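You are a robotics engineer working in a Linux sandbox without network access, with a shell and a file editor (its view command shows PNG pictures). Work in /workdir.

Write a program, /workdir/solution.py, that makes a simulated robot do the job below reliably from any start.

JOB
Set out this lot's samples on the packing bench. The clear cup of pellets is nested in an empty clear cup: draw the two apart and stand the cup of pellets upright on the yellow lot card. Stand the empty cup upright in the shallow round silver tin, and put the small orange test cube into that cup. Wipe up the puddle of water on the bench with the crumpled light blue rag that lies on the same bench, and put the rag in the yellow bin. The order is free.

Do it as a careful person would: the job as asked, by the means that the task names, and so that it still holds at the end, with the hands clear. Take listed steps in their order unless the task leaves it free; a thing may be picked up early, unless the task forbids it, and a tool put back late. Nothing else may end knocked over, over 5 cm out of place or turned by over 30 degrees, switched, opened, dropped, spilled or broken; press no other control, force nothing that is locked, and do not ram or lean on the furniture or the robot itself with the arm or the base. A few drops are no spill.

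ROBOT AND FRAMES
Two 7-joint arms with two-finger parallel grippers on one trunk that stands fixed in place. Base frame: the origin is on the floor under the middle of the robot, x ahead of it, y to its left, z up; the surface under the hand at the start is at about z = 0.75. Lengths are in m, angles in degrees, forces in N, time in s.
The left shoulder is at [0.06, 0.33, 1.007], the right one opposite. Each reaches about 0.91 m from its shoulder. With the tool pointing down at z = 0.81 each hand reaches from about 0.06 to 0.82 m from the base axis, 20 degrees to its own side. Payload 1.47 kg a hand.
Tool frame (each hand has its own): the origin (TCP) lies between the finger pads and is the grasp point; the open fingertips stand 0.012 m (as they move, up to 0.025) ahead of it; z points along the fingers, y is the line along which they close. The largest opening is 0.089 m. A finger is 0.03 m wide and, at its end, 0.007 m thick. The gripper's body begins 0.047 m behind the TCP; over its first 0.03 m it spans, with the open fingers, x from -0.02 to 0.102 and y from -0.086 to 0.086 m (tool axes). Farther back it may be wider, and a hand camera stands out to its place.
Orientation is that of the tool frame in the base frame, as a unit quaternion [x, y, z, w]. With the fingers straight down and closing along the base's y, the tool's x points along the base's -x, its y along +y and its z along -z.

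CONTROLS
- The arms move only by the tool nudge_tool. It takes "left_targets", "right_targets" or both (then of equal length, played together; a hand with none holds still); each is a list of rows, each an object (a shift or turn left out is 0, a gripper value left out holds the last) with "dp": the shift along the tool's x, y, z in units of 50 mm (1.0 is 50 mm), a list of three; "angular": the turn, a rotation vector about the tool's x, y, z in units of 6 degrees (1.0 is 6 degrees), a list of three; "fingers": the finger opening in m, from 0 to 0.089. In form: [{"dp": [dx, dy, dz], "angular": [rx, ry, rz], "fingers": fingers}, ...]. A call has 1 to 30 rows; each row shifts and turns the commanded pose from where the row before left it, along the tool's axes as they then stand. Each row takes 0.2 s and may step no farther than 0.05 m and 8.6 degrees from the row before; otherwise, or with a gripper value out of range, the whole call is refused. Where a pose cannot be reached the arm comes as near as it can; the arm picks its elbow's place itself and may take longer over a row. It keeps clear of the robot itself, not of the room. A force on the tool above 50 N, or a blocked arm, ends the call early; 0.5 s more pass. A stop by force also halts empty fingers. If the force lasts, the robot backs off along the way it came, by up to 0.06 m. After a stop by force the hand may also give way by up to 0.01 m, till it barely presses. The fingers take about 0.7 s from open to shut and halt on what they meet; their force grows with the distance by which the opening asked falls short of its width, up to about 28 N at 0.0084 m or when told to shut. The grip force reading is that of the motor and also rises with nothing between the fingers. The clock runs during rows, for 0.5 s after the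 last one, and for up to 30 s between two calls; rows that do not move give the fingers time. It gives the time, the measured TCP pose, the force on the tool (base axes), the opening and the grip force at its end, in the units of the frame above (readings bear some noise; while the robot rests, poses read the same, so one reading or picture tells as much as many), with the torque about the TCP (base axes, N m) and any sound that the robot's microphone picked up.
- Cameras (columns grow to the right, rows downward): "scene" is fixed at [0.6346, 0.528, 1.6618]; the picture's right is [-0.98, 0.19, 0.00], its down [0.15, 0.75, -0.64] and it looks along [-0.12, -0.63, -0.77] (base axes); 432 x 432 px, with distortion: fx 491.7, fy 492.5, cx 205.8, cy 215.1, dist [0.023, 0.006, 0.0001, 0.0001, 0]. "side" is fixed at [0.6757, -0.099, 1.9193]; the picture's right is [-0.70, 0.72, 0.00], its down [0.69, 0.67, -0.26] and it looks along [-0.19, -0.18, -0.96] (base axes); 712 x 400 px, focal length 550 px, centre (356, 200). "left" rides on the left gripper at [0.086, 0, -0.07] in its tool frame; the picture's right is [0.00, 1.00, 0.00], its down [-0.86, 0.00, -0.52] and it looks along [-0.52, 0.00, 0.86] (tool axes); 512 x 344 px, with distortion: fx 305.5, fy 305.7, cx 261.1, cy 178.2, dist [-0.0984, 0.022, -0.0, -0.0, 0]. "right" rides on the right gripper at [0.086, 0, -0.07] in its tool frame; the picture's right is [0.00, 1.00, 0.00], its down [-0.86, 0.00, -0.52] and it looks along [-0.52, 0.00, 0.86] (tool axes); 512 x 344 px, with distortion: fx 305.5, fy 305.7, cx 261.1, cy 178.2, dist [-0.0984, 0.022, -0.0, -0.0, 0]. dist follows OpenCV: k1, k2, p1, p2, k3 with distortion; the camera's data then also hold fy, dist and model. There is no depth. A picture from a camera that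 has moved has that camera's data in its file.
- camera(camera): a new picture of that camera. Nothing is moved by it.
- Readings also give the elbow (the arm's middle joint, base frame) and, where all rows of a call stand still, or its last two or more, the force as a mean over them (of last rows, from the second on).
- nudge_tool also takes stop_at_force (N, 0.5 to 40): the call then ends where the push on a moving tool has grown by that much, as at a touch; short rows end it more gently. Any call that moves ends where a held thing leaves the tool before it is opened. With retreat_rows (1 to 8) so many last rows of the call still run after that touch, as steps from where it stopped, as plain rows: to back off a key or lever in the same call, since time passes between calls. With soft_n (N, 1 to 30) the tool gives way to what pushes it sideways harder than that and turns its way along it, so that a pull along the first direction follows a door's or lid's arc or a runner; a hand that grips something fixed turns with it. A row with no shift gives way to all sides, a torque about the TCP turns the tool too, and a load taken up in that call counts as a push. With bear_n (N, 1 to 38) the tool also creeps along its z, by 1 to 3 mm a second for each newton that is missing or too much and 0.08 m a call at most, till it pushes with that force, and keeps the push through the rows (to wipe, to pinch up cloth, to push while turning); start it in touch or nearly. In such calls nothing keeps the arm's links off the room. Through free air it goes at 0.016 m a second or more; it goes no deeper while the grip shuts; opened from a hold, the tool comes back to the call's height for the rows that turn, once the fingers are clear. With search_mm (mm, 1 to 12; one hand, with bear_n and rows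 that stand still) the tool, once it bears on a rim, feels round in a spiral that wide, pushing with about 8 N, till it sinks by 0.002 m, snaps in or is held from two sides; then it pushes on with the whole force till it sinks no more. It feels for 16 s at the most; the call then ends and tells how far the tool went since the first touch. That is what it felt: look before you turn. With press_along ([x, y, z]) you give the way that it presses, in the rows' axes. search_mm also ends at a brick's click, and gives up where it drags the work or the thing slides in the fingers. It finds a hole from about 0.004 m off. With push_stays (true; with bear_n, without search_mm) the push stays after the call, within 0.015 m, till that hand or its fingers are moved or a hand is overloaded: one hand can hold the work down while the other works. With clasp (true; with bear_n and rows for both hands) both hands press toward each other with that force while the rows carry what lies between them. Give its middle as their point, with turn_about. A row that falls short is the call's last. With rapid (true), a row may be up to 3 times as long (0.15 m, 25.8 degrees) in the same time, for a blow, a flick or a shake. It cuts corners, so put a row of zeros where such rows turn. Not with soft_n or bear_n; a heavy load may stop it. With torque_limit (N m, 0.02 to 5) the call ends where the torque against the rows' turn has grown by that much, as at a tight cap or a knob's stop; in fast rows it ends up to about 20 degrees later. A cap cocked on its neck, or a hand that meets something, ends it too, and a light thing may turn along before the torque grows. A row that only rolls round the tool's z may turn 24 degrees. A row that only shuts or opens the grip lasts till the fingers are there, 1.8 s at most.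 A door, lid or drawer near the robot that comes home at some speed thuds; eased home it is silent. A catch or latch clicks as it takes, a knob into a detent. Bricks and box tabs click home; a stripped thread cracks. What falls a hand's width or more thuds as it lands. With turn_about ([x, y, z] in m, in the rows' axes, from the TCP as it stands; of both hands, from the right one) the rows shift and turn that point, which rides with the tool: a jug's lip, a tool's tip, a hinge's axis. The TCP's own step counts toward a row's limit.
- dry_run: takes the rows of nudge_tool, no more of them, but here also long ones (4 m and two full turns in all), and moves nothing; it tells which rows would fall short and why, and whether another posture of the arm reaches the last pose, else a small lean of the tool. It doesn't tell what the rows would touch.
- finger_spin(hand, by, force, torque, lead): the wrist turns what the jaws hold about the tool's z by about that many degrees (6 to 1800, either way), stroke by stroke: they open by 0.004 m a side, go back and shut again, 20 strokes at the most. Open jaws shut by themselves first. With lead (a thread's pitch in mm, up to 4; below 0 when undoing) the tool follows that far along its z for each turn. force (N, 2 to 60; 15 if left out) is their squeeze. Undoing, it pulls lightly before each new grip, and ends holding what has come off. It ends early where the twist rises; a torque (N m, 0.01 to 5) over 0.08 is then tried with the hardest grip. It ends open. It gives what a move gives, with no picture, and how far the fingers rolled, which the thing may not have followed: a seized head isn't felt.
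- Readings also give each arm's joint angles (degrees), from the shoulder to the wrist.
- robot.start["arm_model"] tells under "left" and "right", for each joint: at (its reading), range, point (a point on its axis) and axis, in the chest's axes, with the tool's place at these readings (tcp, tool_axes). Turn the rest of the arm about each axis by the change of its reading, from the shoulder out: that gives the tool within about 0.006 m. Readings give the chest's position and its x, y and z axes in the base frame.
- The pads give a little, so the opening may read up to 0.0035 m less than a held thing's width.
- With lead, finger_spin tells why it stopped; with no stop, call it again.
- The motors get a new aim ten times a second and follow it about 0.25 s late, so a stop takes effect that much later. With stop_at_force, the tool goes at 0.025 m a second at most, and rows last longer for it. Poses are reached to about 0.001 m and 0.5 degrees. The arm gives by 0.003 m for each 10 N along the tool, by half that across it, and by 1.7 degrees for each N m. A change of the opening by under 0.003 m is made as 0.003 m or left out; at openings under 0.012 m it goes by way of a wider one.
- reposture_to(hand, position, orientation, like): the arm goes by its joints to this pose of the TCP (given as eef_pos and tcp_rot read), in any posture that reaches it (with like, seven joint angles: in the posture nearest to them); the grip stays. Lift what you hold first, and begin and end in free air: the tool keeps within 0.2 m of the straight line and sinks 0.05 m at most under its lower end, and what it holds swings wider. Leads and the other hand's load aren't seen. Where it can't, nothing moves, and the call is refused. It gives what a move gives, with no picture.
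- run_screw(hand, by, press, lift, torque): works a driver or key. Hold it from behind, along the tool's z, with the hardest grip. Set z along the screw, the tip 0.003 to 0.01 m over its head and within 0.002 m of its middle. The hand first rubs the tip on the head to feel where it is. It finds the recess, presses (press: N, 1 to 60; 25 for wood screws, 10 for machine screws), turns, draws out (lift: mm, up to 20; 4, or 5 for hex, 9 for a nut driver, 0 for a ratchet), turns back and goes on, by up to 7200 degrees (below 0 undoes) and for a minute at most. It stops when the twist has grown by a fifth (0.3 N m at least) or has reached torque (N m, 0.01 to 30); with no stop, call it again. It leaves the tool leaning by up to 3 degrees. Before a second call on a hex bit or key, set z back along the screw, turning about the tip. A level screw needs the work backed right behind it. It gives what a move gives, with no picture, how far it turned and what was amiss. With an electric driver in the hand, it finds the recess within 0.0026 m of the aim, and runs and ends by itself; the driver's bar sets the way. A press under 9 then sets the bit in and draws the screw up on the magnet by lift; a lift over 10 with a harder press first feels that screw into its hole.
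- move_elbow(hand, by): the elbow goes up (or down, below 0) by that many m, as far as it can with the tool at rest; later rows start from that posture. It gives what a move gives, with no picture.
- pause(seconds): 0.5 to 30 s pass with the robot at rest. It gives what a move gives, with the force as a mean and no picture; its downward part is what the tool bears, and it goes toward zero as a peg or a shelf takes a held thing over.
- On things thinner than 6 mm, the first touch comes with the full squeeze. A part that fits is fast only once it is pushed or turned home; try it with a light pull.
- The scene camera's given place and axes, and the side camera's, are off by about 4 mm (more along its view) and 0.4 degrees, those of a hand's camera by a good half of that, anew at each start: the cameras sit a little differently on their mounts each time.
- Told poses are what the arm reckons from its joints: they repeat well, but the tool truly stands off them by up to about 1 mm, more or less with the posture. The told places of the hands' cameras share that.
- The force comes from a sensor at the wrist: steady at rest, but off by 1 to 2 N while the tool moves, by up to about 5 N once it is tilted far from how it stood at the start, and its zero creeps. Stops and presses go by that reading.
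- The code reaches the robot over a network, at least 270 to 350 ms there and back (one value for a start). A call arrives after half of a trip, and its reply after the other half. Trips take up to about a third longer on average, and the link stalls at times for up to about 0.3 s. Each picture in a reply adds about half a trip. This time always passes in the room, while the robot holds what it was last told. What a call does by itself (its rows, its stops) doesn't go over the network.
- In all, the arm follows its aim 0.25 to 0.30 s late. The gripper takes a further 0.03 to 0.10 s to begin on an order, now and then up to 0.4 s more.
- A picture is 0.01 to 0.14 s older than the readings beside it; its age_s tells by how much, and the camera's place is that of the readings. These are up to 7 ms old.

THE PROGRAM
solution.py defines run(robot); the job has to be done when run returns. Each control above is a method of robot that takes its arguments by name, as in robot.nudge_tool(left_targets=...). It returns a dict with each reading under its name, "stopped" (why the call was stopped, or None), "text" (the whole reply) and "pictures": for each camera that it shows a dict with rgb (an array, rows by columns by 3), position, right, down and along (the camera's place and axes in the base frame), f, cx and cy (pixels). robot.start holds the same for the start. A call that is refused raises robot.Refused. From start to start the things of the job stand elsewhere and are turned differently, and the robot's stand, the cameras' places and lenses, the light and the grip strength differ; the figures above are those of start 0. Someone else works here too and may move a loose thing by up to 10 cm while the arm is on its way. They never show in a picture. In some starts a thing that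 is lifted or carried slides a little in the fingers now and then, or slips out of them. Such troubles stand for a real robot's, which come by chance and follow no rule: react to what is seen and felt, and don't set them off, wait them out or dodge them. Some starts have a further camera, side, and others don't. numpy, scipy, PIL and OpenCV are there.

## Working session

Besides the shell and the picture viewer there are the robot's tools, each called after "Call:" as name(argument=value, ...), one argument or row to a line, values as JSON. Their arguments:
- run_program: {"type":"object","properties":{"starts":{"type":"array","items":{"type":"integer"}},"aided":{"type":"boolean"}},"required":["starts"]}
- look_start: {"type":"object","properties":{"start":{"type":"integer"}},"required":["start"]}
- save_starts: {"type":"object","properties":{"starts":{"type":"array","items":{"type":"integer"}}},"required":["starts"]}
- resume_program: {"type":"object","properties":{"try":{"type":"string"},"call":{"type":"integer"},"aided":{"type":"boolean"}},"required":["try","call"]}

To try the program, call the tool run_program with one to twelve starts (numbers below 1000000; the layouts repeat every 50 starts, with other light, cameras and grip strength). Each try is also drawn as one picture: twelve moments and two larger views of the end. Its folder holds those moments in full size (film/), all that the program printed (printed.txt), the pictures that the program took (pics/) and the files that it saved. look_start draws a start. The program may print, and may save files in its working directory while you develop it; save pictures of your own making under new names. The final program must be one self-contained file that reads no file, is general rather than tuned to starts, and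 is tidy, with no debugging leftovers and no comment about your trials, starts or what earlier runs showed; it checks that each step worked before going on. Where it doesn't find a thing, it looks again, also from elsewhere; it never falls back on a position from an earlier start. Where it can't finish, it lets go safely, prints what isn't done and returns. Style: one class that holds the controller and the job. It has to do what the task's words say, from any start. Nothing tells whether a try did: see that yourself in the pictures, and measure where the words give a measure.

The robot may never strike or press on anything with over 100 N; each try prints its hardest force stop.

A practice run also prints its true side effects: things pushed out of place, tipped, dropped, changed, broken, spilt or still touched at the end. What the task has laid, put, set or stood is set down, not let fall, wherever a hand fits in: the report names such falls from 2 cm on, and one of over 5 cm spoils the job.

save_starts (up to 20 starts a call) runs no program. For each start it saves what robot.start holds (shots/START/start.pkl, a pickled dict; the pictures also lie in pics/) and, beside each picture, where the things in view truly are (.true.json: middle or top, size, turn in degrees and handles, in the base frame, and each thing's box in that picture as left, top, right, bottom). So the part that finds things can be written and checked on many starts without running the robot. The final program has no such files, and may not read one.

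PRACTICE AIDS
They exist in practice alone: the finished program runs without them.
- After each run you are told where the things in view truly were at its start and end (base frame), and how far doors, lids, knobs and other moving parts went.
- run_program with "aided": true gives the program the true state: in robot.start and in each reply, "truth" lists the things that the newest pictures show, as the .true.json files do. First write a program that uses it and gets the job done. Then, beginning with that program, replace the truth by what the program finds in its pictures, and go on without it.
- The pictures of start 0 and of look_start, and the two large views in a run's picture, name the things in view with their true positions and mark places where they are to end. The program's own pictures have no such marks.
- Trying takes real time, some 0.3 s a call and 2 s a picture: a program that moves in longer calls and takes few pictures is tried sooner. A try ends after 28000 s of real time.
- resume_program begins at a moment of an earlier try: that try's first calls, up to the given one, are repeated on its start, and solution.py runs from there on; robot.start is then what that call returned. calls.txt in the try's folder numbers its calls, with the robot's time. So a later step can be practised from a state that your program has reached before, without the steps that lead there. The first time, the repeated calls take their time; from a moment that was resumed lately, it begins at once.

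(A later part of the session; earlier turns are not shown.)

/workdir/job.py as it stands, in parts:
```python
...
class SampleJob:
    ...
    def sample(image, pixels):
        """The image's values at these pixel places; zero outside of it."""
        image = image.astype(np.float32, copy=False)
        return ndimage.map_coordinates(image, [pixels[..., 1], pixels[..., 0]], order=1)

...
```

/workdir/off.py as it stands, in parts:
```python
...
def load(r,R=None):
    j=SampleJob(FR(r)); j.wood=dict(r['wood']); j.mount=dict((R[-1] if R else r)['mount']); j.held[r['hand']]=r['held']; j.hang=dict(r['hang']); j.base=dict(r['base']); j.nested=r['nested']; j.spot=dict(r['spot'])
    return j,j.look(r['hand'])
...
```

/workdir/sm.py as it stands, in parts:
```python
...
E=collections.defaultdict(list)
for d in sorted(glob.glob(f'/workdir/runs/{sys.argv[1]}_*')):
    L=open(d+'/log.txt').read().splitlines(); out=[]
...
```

```bash
cd /workdir && ls runs/022_start135591 runs/022_start135591/film; ls runs/022_start135591/pics | tr '\n' ' '; echo; cat runs/022_start135591/pics/$(ls runs/022_start135591/pics | grep right.json | tail -1); echo; grep -n camera runs/022_start135591/calls.txt | tail -16 | cut -c1-120
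```

```text
runs/022_start135591:
calls.txt
film
film.png
pics
printed.txt
solution.py

runs/022_start135591/film:
00_0s.png
01_19s.png
02_44s.png
03_62s.png
04_80s.png
05_100s.png
06_129s.png
07_158s.png
08_192s.png
09_227s.png
10_289s.png
11_327s.png
000_left.json 000_left.png 000_right.json 000_right.png 000_scene.json 000_scene.png 000_side.json 000_side.png 003_left.json 003_left.png 006_left.json 006_left.png 011_right.json 011_right.png 013_right.json 013_right.png 018_left.json 018_left.png 021_left.json 021_left.png 024_left.json 024_left.png 026_left.json 026_left.png 032_left.json 032_left.png 035_left.json 035_left.png 039_left.json 039_left.png 044_left.json 044_left.png 049_left.json 049_left.png 052_left.json 052_left.png 055_left.json 055_left.png 059_left.json 059_left.png 061_left.json 061_left.png 067_left.json 067_left.png 071_left.json 071_left.png 074_left.json 074_left.png 079_left.json 079_left.png 083_left.json 083_left.png 086_left.json 086_left.png 091_left.json 091_left.png 094_left.json 094_left.png 099_left.json 099_left.png 102_left.json 102_left.png 106_left.json 106_left.png 110_left.json 110_left.png 114_right.json 114_right.png 116_right.json 116_right.png 118_right.json 118_right.png 122_right.json 122_right.png 146_right.json 146_right.png 149_right.json 149_right.png 166_right.json 166_right.png 169_right.json 169_right.png 171_right.json 171_right.png 174_right.json 174_right.png 179_right.json 179_right.png 188_right.json 188_right.png 191_left.json 191_left.png 194_left.json 194_left.png 196_left.json 196_left.png 
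{"position": [0.3753, -0.1994, 1.0727], "right": [-0.0791, 0.9969, 0.0077], "down": [0.9712, 0.0753, 0.2262], "along": [0.225, 0.0253, -0.9741], "f": 305.5, "cx": 261.1, "cy": 178.2, "fy": 305.7, "dist": [-0.0984, 0.022, -0.0, -0.0, 0], "model": "radial", "age_s": 0.089}
88:88 155.6 s camera
91:91 161.4 s camera
93:93 163.5 s camera
95:95 166.2 s camera
98:98 170.9 s camera
118:118 224.4 s camera
120:120 227.1 s camera
135:135 270.7 s camera
137:137 273.5 s camera
139:139 278.1 s camera
142:142 284.4 s camera
146:146 293.7 s camera
154:154 310.3 s camera
157:157 317.6 s camera
159:159 322.1 s camera
161:161 324.5 s camera
```

```bash
cd /workdir && cat > chk.py <<'E'
# per try: end scene | puddle before | same bench after the last wipe | rag in bin | cube in cup
import sys,glob,json,cv2,numpy as np
rows=[]
for d in sorted(glob.glob(f'runs/{sys.argv[1]}_*'))[int(sys.argv[2]):int(sys.argv[3])]:
    R=sorted(glob.glob(d+'/pics/*_right.png')); L=sorted(glob.glob(d+'/pics/*_left.png'))
    J=[json.load(open(f[:-3]+'json')) for f in R]
    wl=[i for i,j in enumerate(J) if i>3 and j['position'][0]>0.52 and abs(j['position'][2]-1.06)<0.004 and abs(j['along'][2]+0.857)<0.01]
    ims=[sorted(glob.glob(d+'/film/*.png'))[-1],R[wl[0]-3],R[wl[-2]],R[-1],L[-1]]
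    row=[]
    for f in ims:
        im=cv2.imread(f); row.append(cv2.resize(im,(int(im.shape[1]*240/im.shape[0]),240),interpolation=cv2.INTER_AREA))
    r=np.hstack(row); cv2.putText(r,d.split('start')[1]+' (%d wipe looks)'%len(wl),(4,14),0,0.5,(0,0,255),1); rows.append(r)
w=max(r.shape[1] for r in rows)
cv2.imwrite(sys.argv[4],np.vstack([np.pad(r,((0,2),(0,w-r.shape[1]),(0,0))) for r in rows]))
E
python3 chk.py 022 0 6 v/end_a.png && python3 chk.py 022 6 12 v/end_b.png
```

```text
Traceback (most recent call last):
  File "/workdir/chk.py", line 8, in <module>
    ims=[sorted(glob.glob(d+'/film/*.png'))[-1],R[wl[0]-3],R[wl[-2]],R[-1],L[-1]]
                                                  ~~^^^
IndexError: list index out of range
```

View /workdir/v/end_a.png

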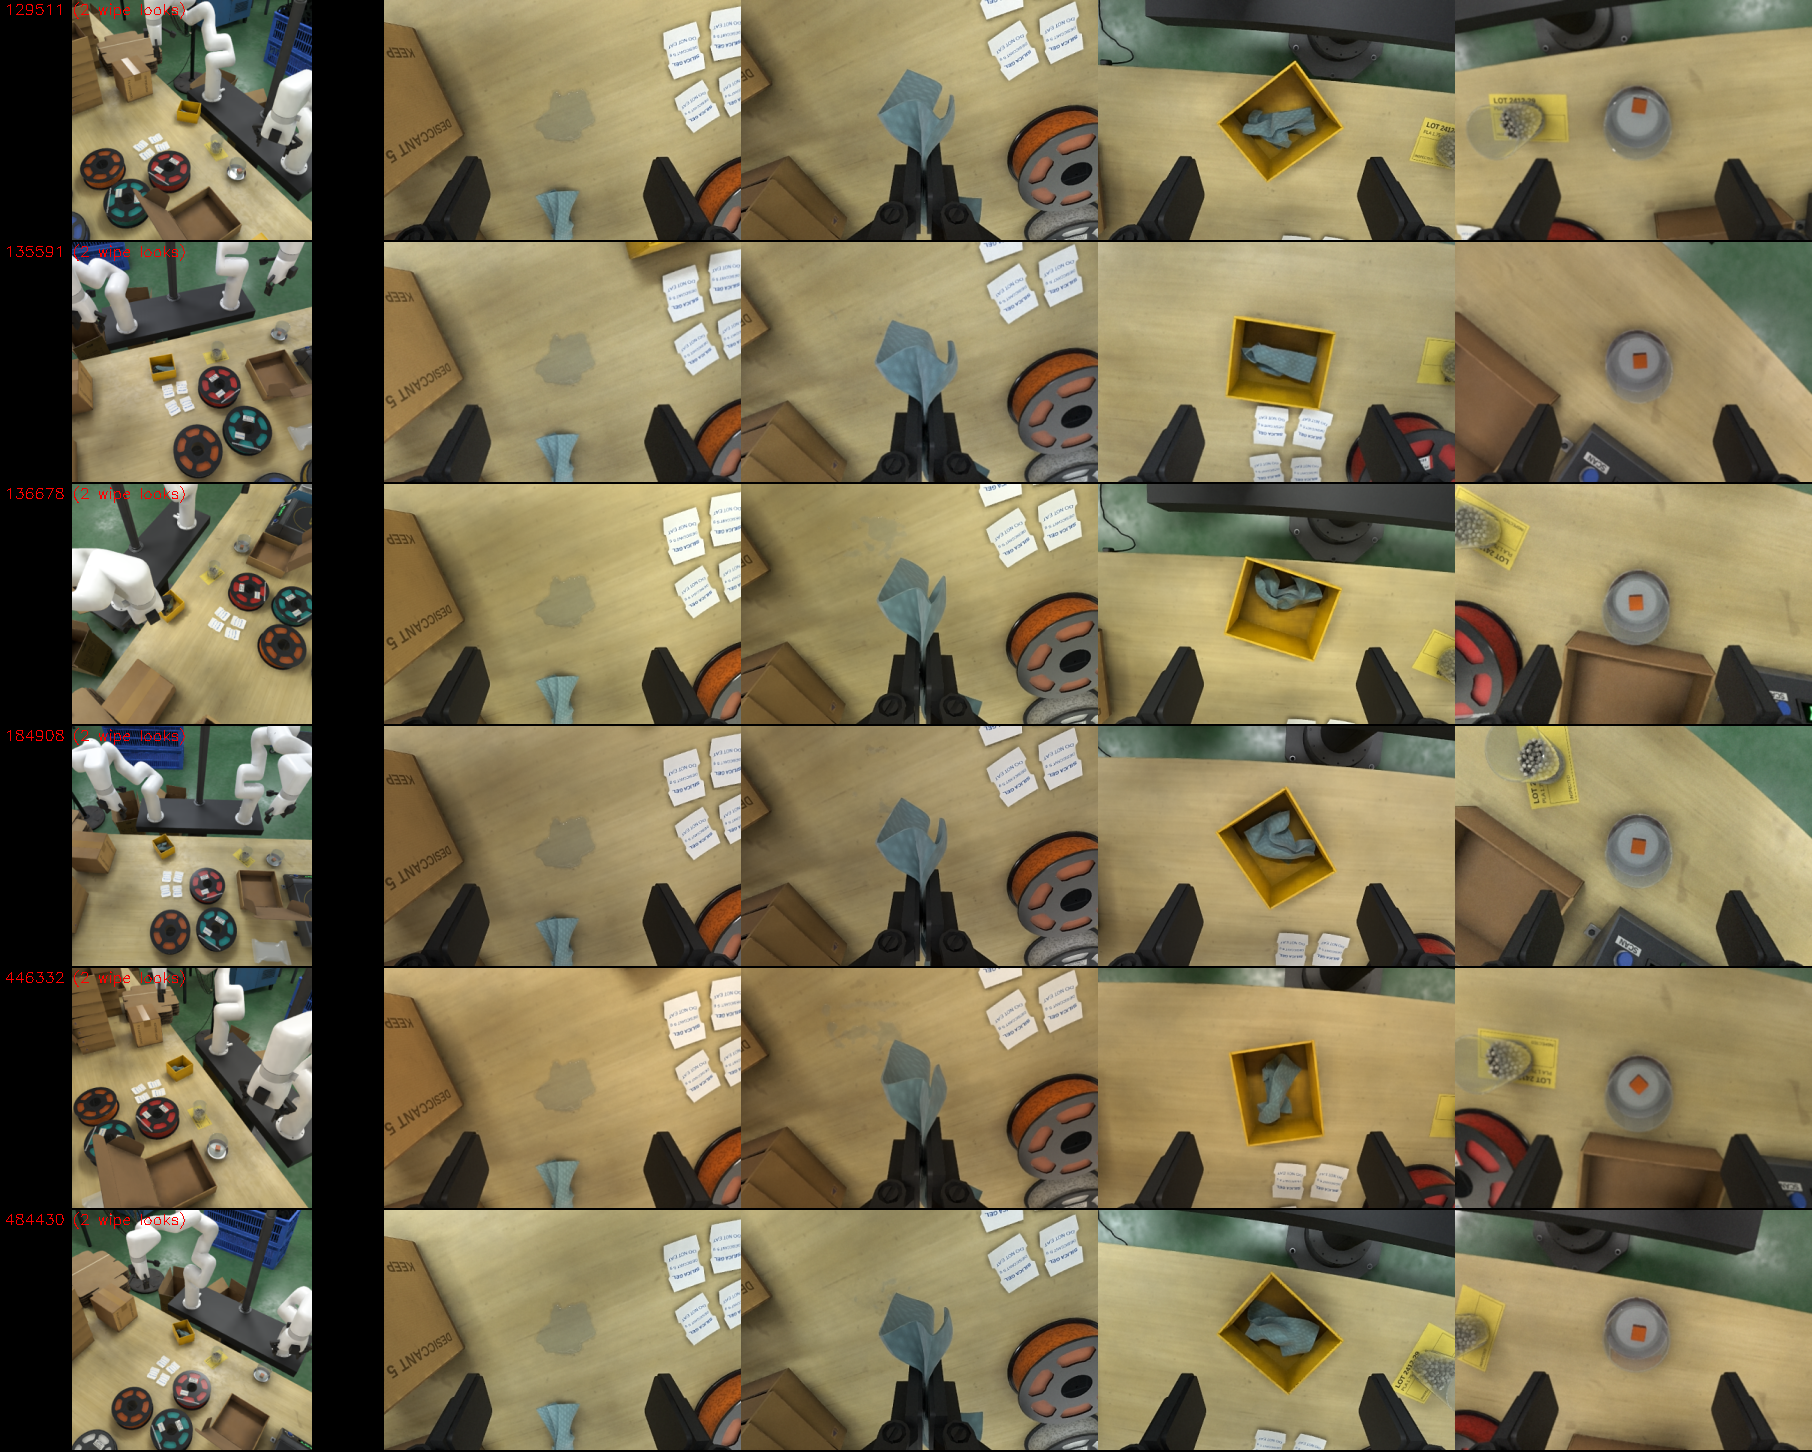

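View /workdir/v/end_b.png

```text
The path /workdir/v/end_b.png does not exist. Please provide a valid path.
```

```bash
cd /workdir && cat > chk.py <<'E'
# per try: puddle before | the two looks after the last wipe | right camera at the end
import sys,glob,json,cv2,numpy as np
rows=[]
for d in sorted(glob.glob(f'runs/{sys.argv[1]}_*'))[int(sys.argv[2]):int(sys.argv[3])]:
    R=sorted(glob.glob(d+'/pics/*_right.png')); L=sorted(glob.glob(d+'/pics/*_left.png'))
    J=[json.load(open(f[:-3]+'json')) for f in R]
    wl=[i for i,j in enumerate(J) if i>3 and j['position'][1]<-0.2 and j['position'][0]>0.38 and abs(j['position'][2]-1.06)<0.004 and abs(j['along'][2]+0.857)<0.01]
    ims=[R[wl[0]-3],R[wl[-2]],R[wl[-1]],R[-1],L[-1]]
    row=[cv2.resize(cv2.imread(f),(372,250),interpolation=cv2.INTER_AREA) for f in ims]
    r=np.hstack(row); cv2.putText(r,d.split('start')[1]+' (%d wipe looks)'%len(wl),(4,14),0,0.5,(0,0,255),1); rows.append(r)
cv2.imwrite(sys.argv[4],np.vstack([np.pad(r,((0,2),(0,0),(0,0))) for r in rows]))
E
python3 chk.py 022 0 6 v/end_a.png && python3 chk.py 022 6 12 v/end_b.png
```

```text
(no output)
```

View /workdir/v/end_a.png

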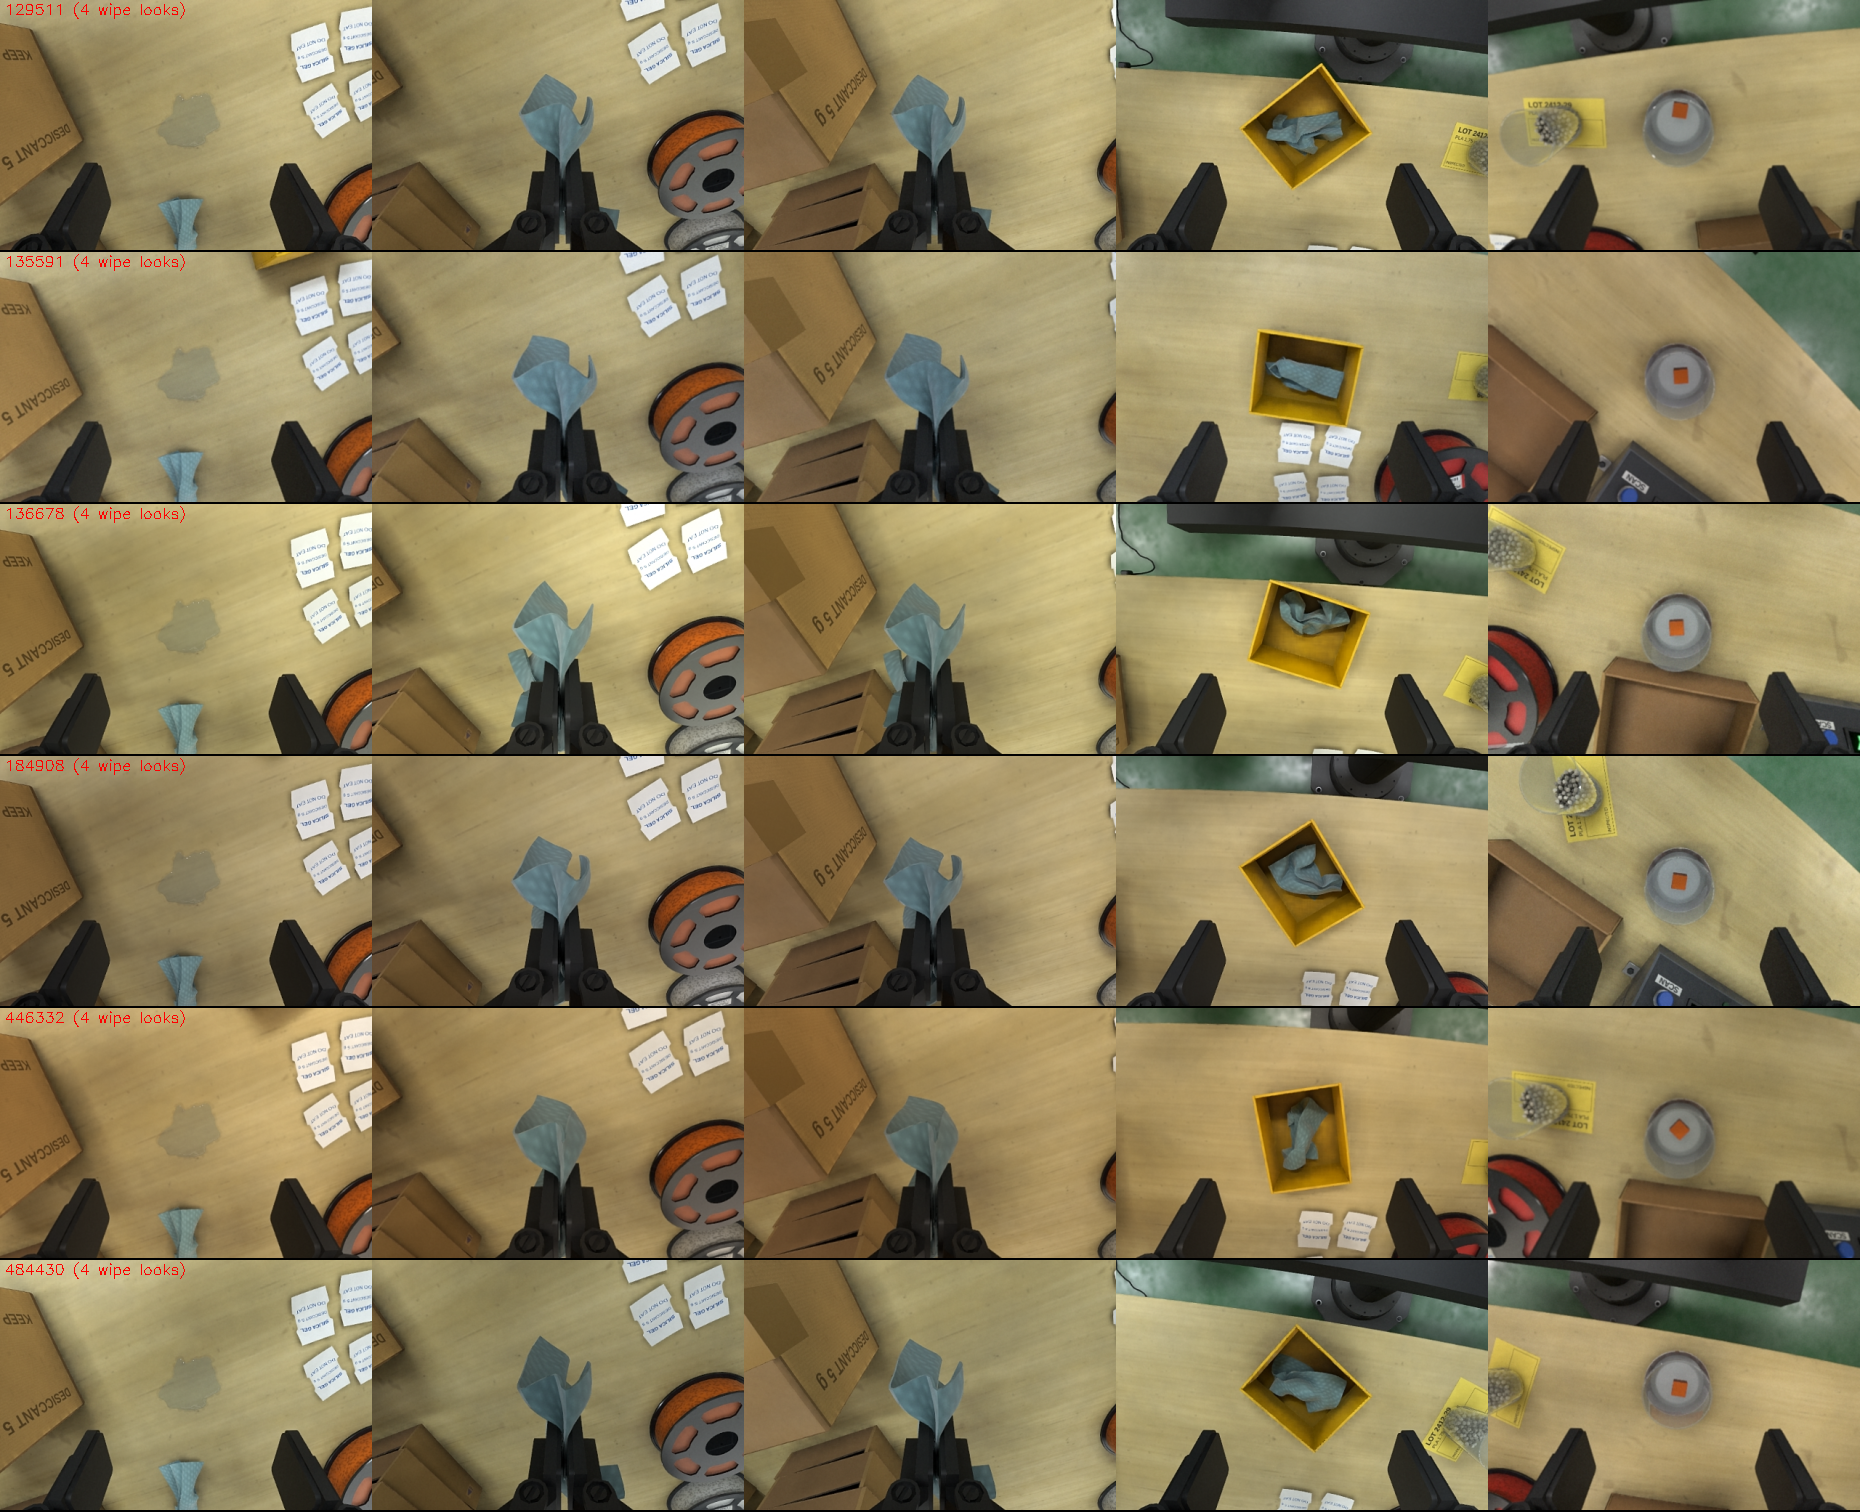

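View /workdir/v/end_b.png

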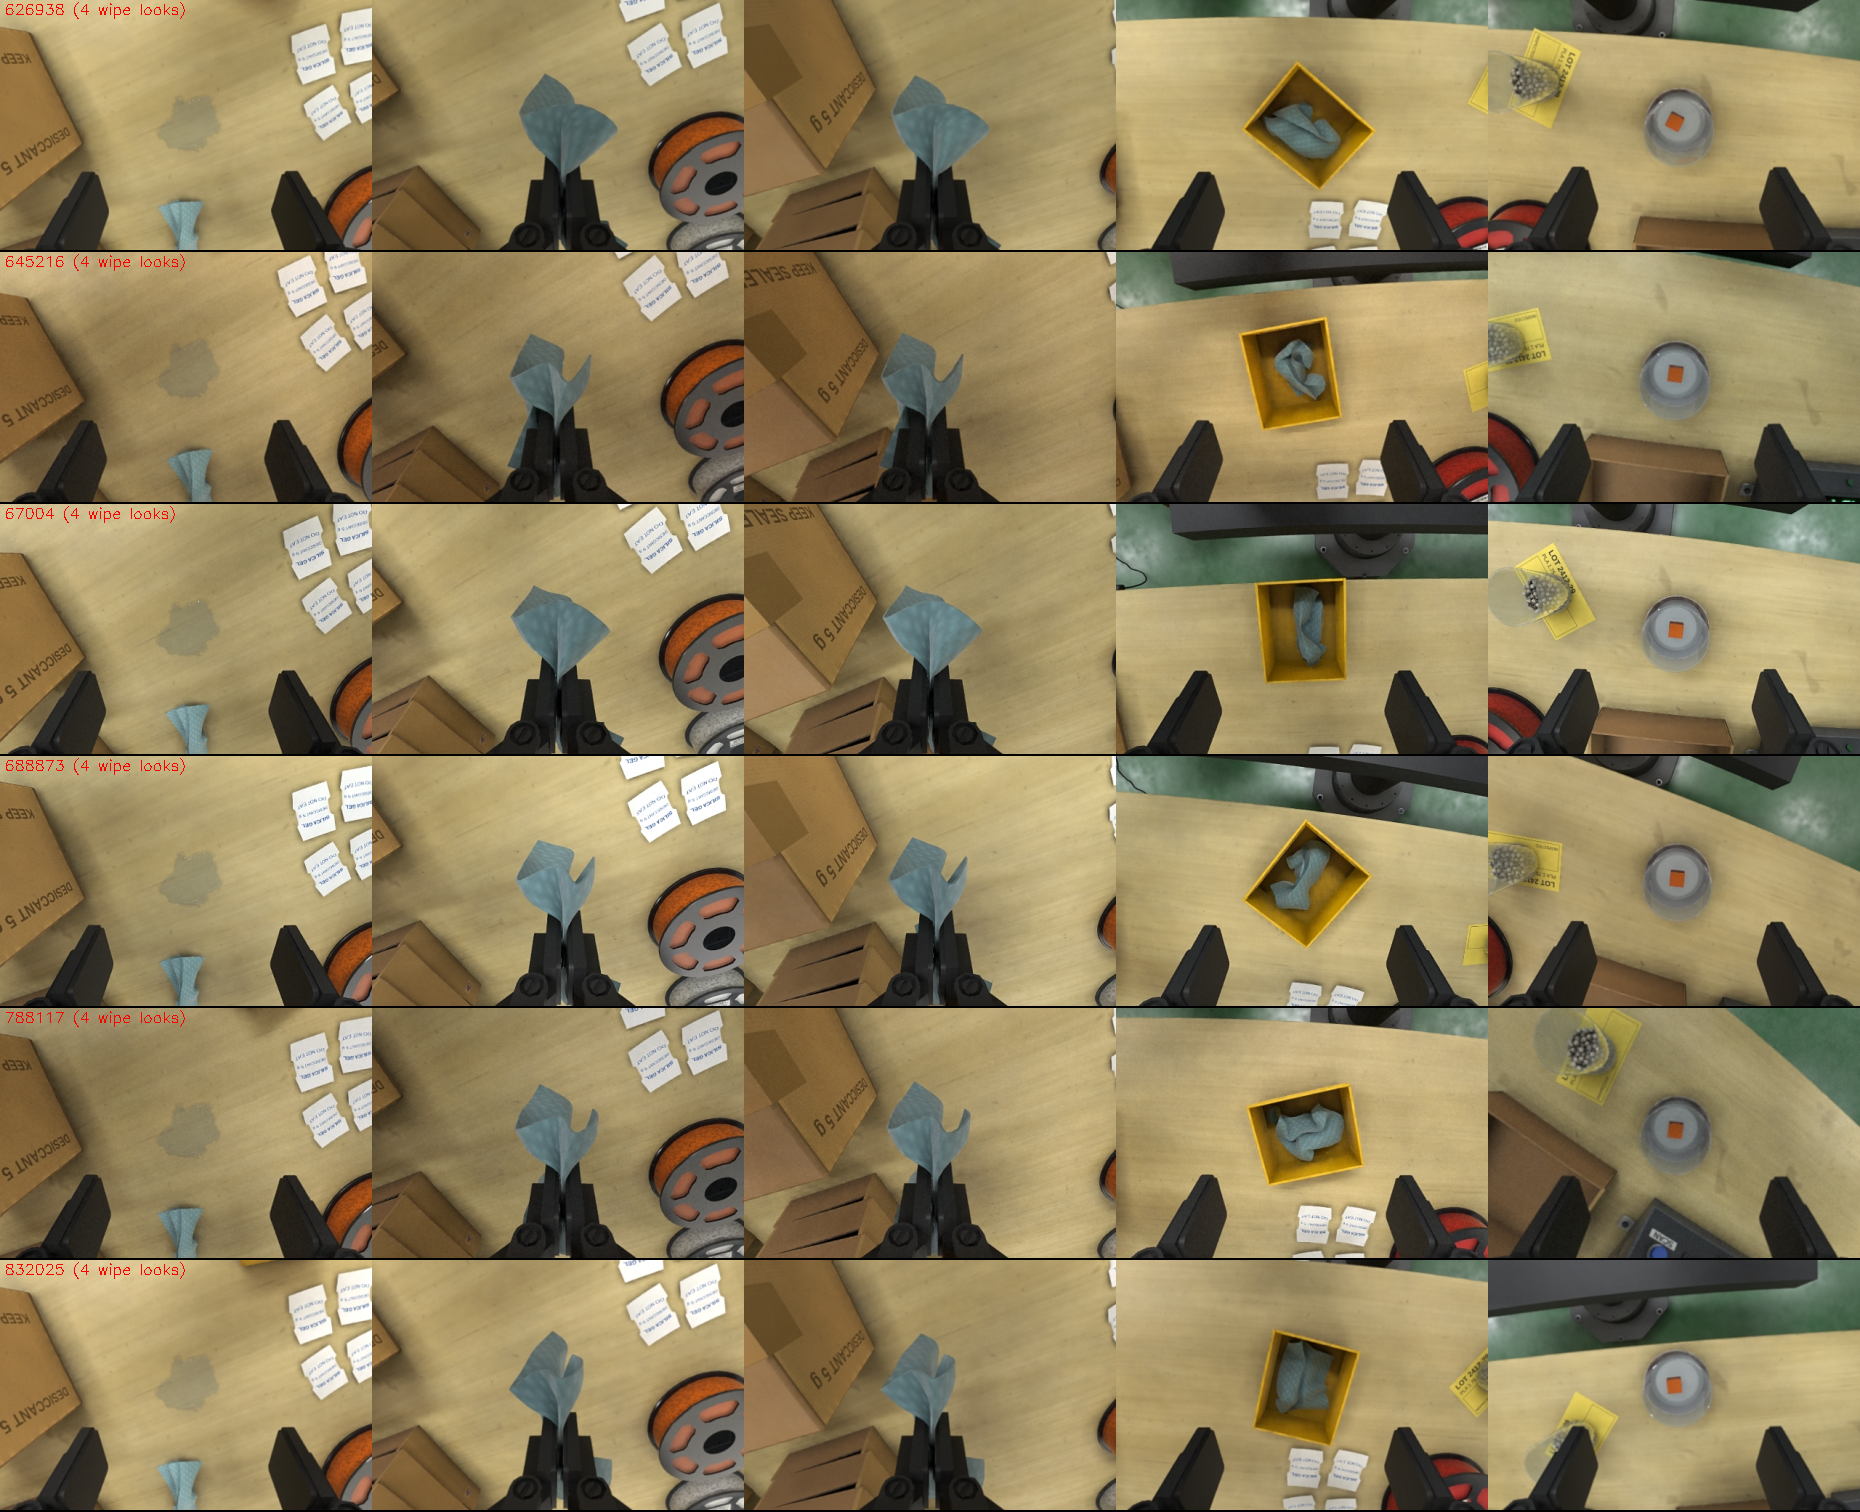

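```bash
cd /workdir && python3 - <<'E'
import glob,json,cv2,numpy as np,random
d='runs/022_start136678'
L=[f for f in sorted(glob.glob(d+'/pics/*_left.png')) if 74<=int(f.split('/')[-1][:3])<=100]
ims=[]
for f in L[:8]:
    im=cv2.resize(cv2.imread(f),(384,258)); j=json.load(open(f[:-3]+'json'))
    cv2.putText(im,f.split('/')[-1][:3]+str(np.round(j['position'],3)),(4,14),0,0.5,(0,0,255),1); ims.append(im)
while len(ims)<8: ims.append(np.zeros_like(ims[0]))
cv2.imwrite('v/retry.png',np.vstack([np.hstack(ims[:4]),np.hstack(ims[4:])]))
done={s%50 for s in [135591,129511,645216,788117,626938,136678,484430,67004,832025,688873,184908,446332]}
lay=[2,3,35,44]+random.sample([l for l in range(50) if l not in done|{2,3,35,44}],8)
print([50*random.randrange(20,19000)+l for l in lay])
E
```

```text
[455652, 640253, 442435, 284394, 512492, 578929, 353884, 517189, 712756, 417057, 223526, 63705]
```

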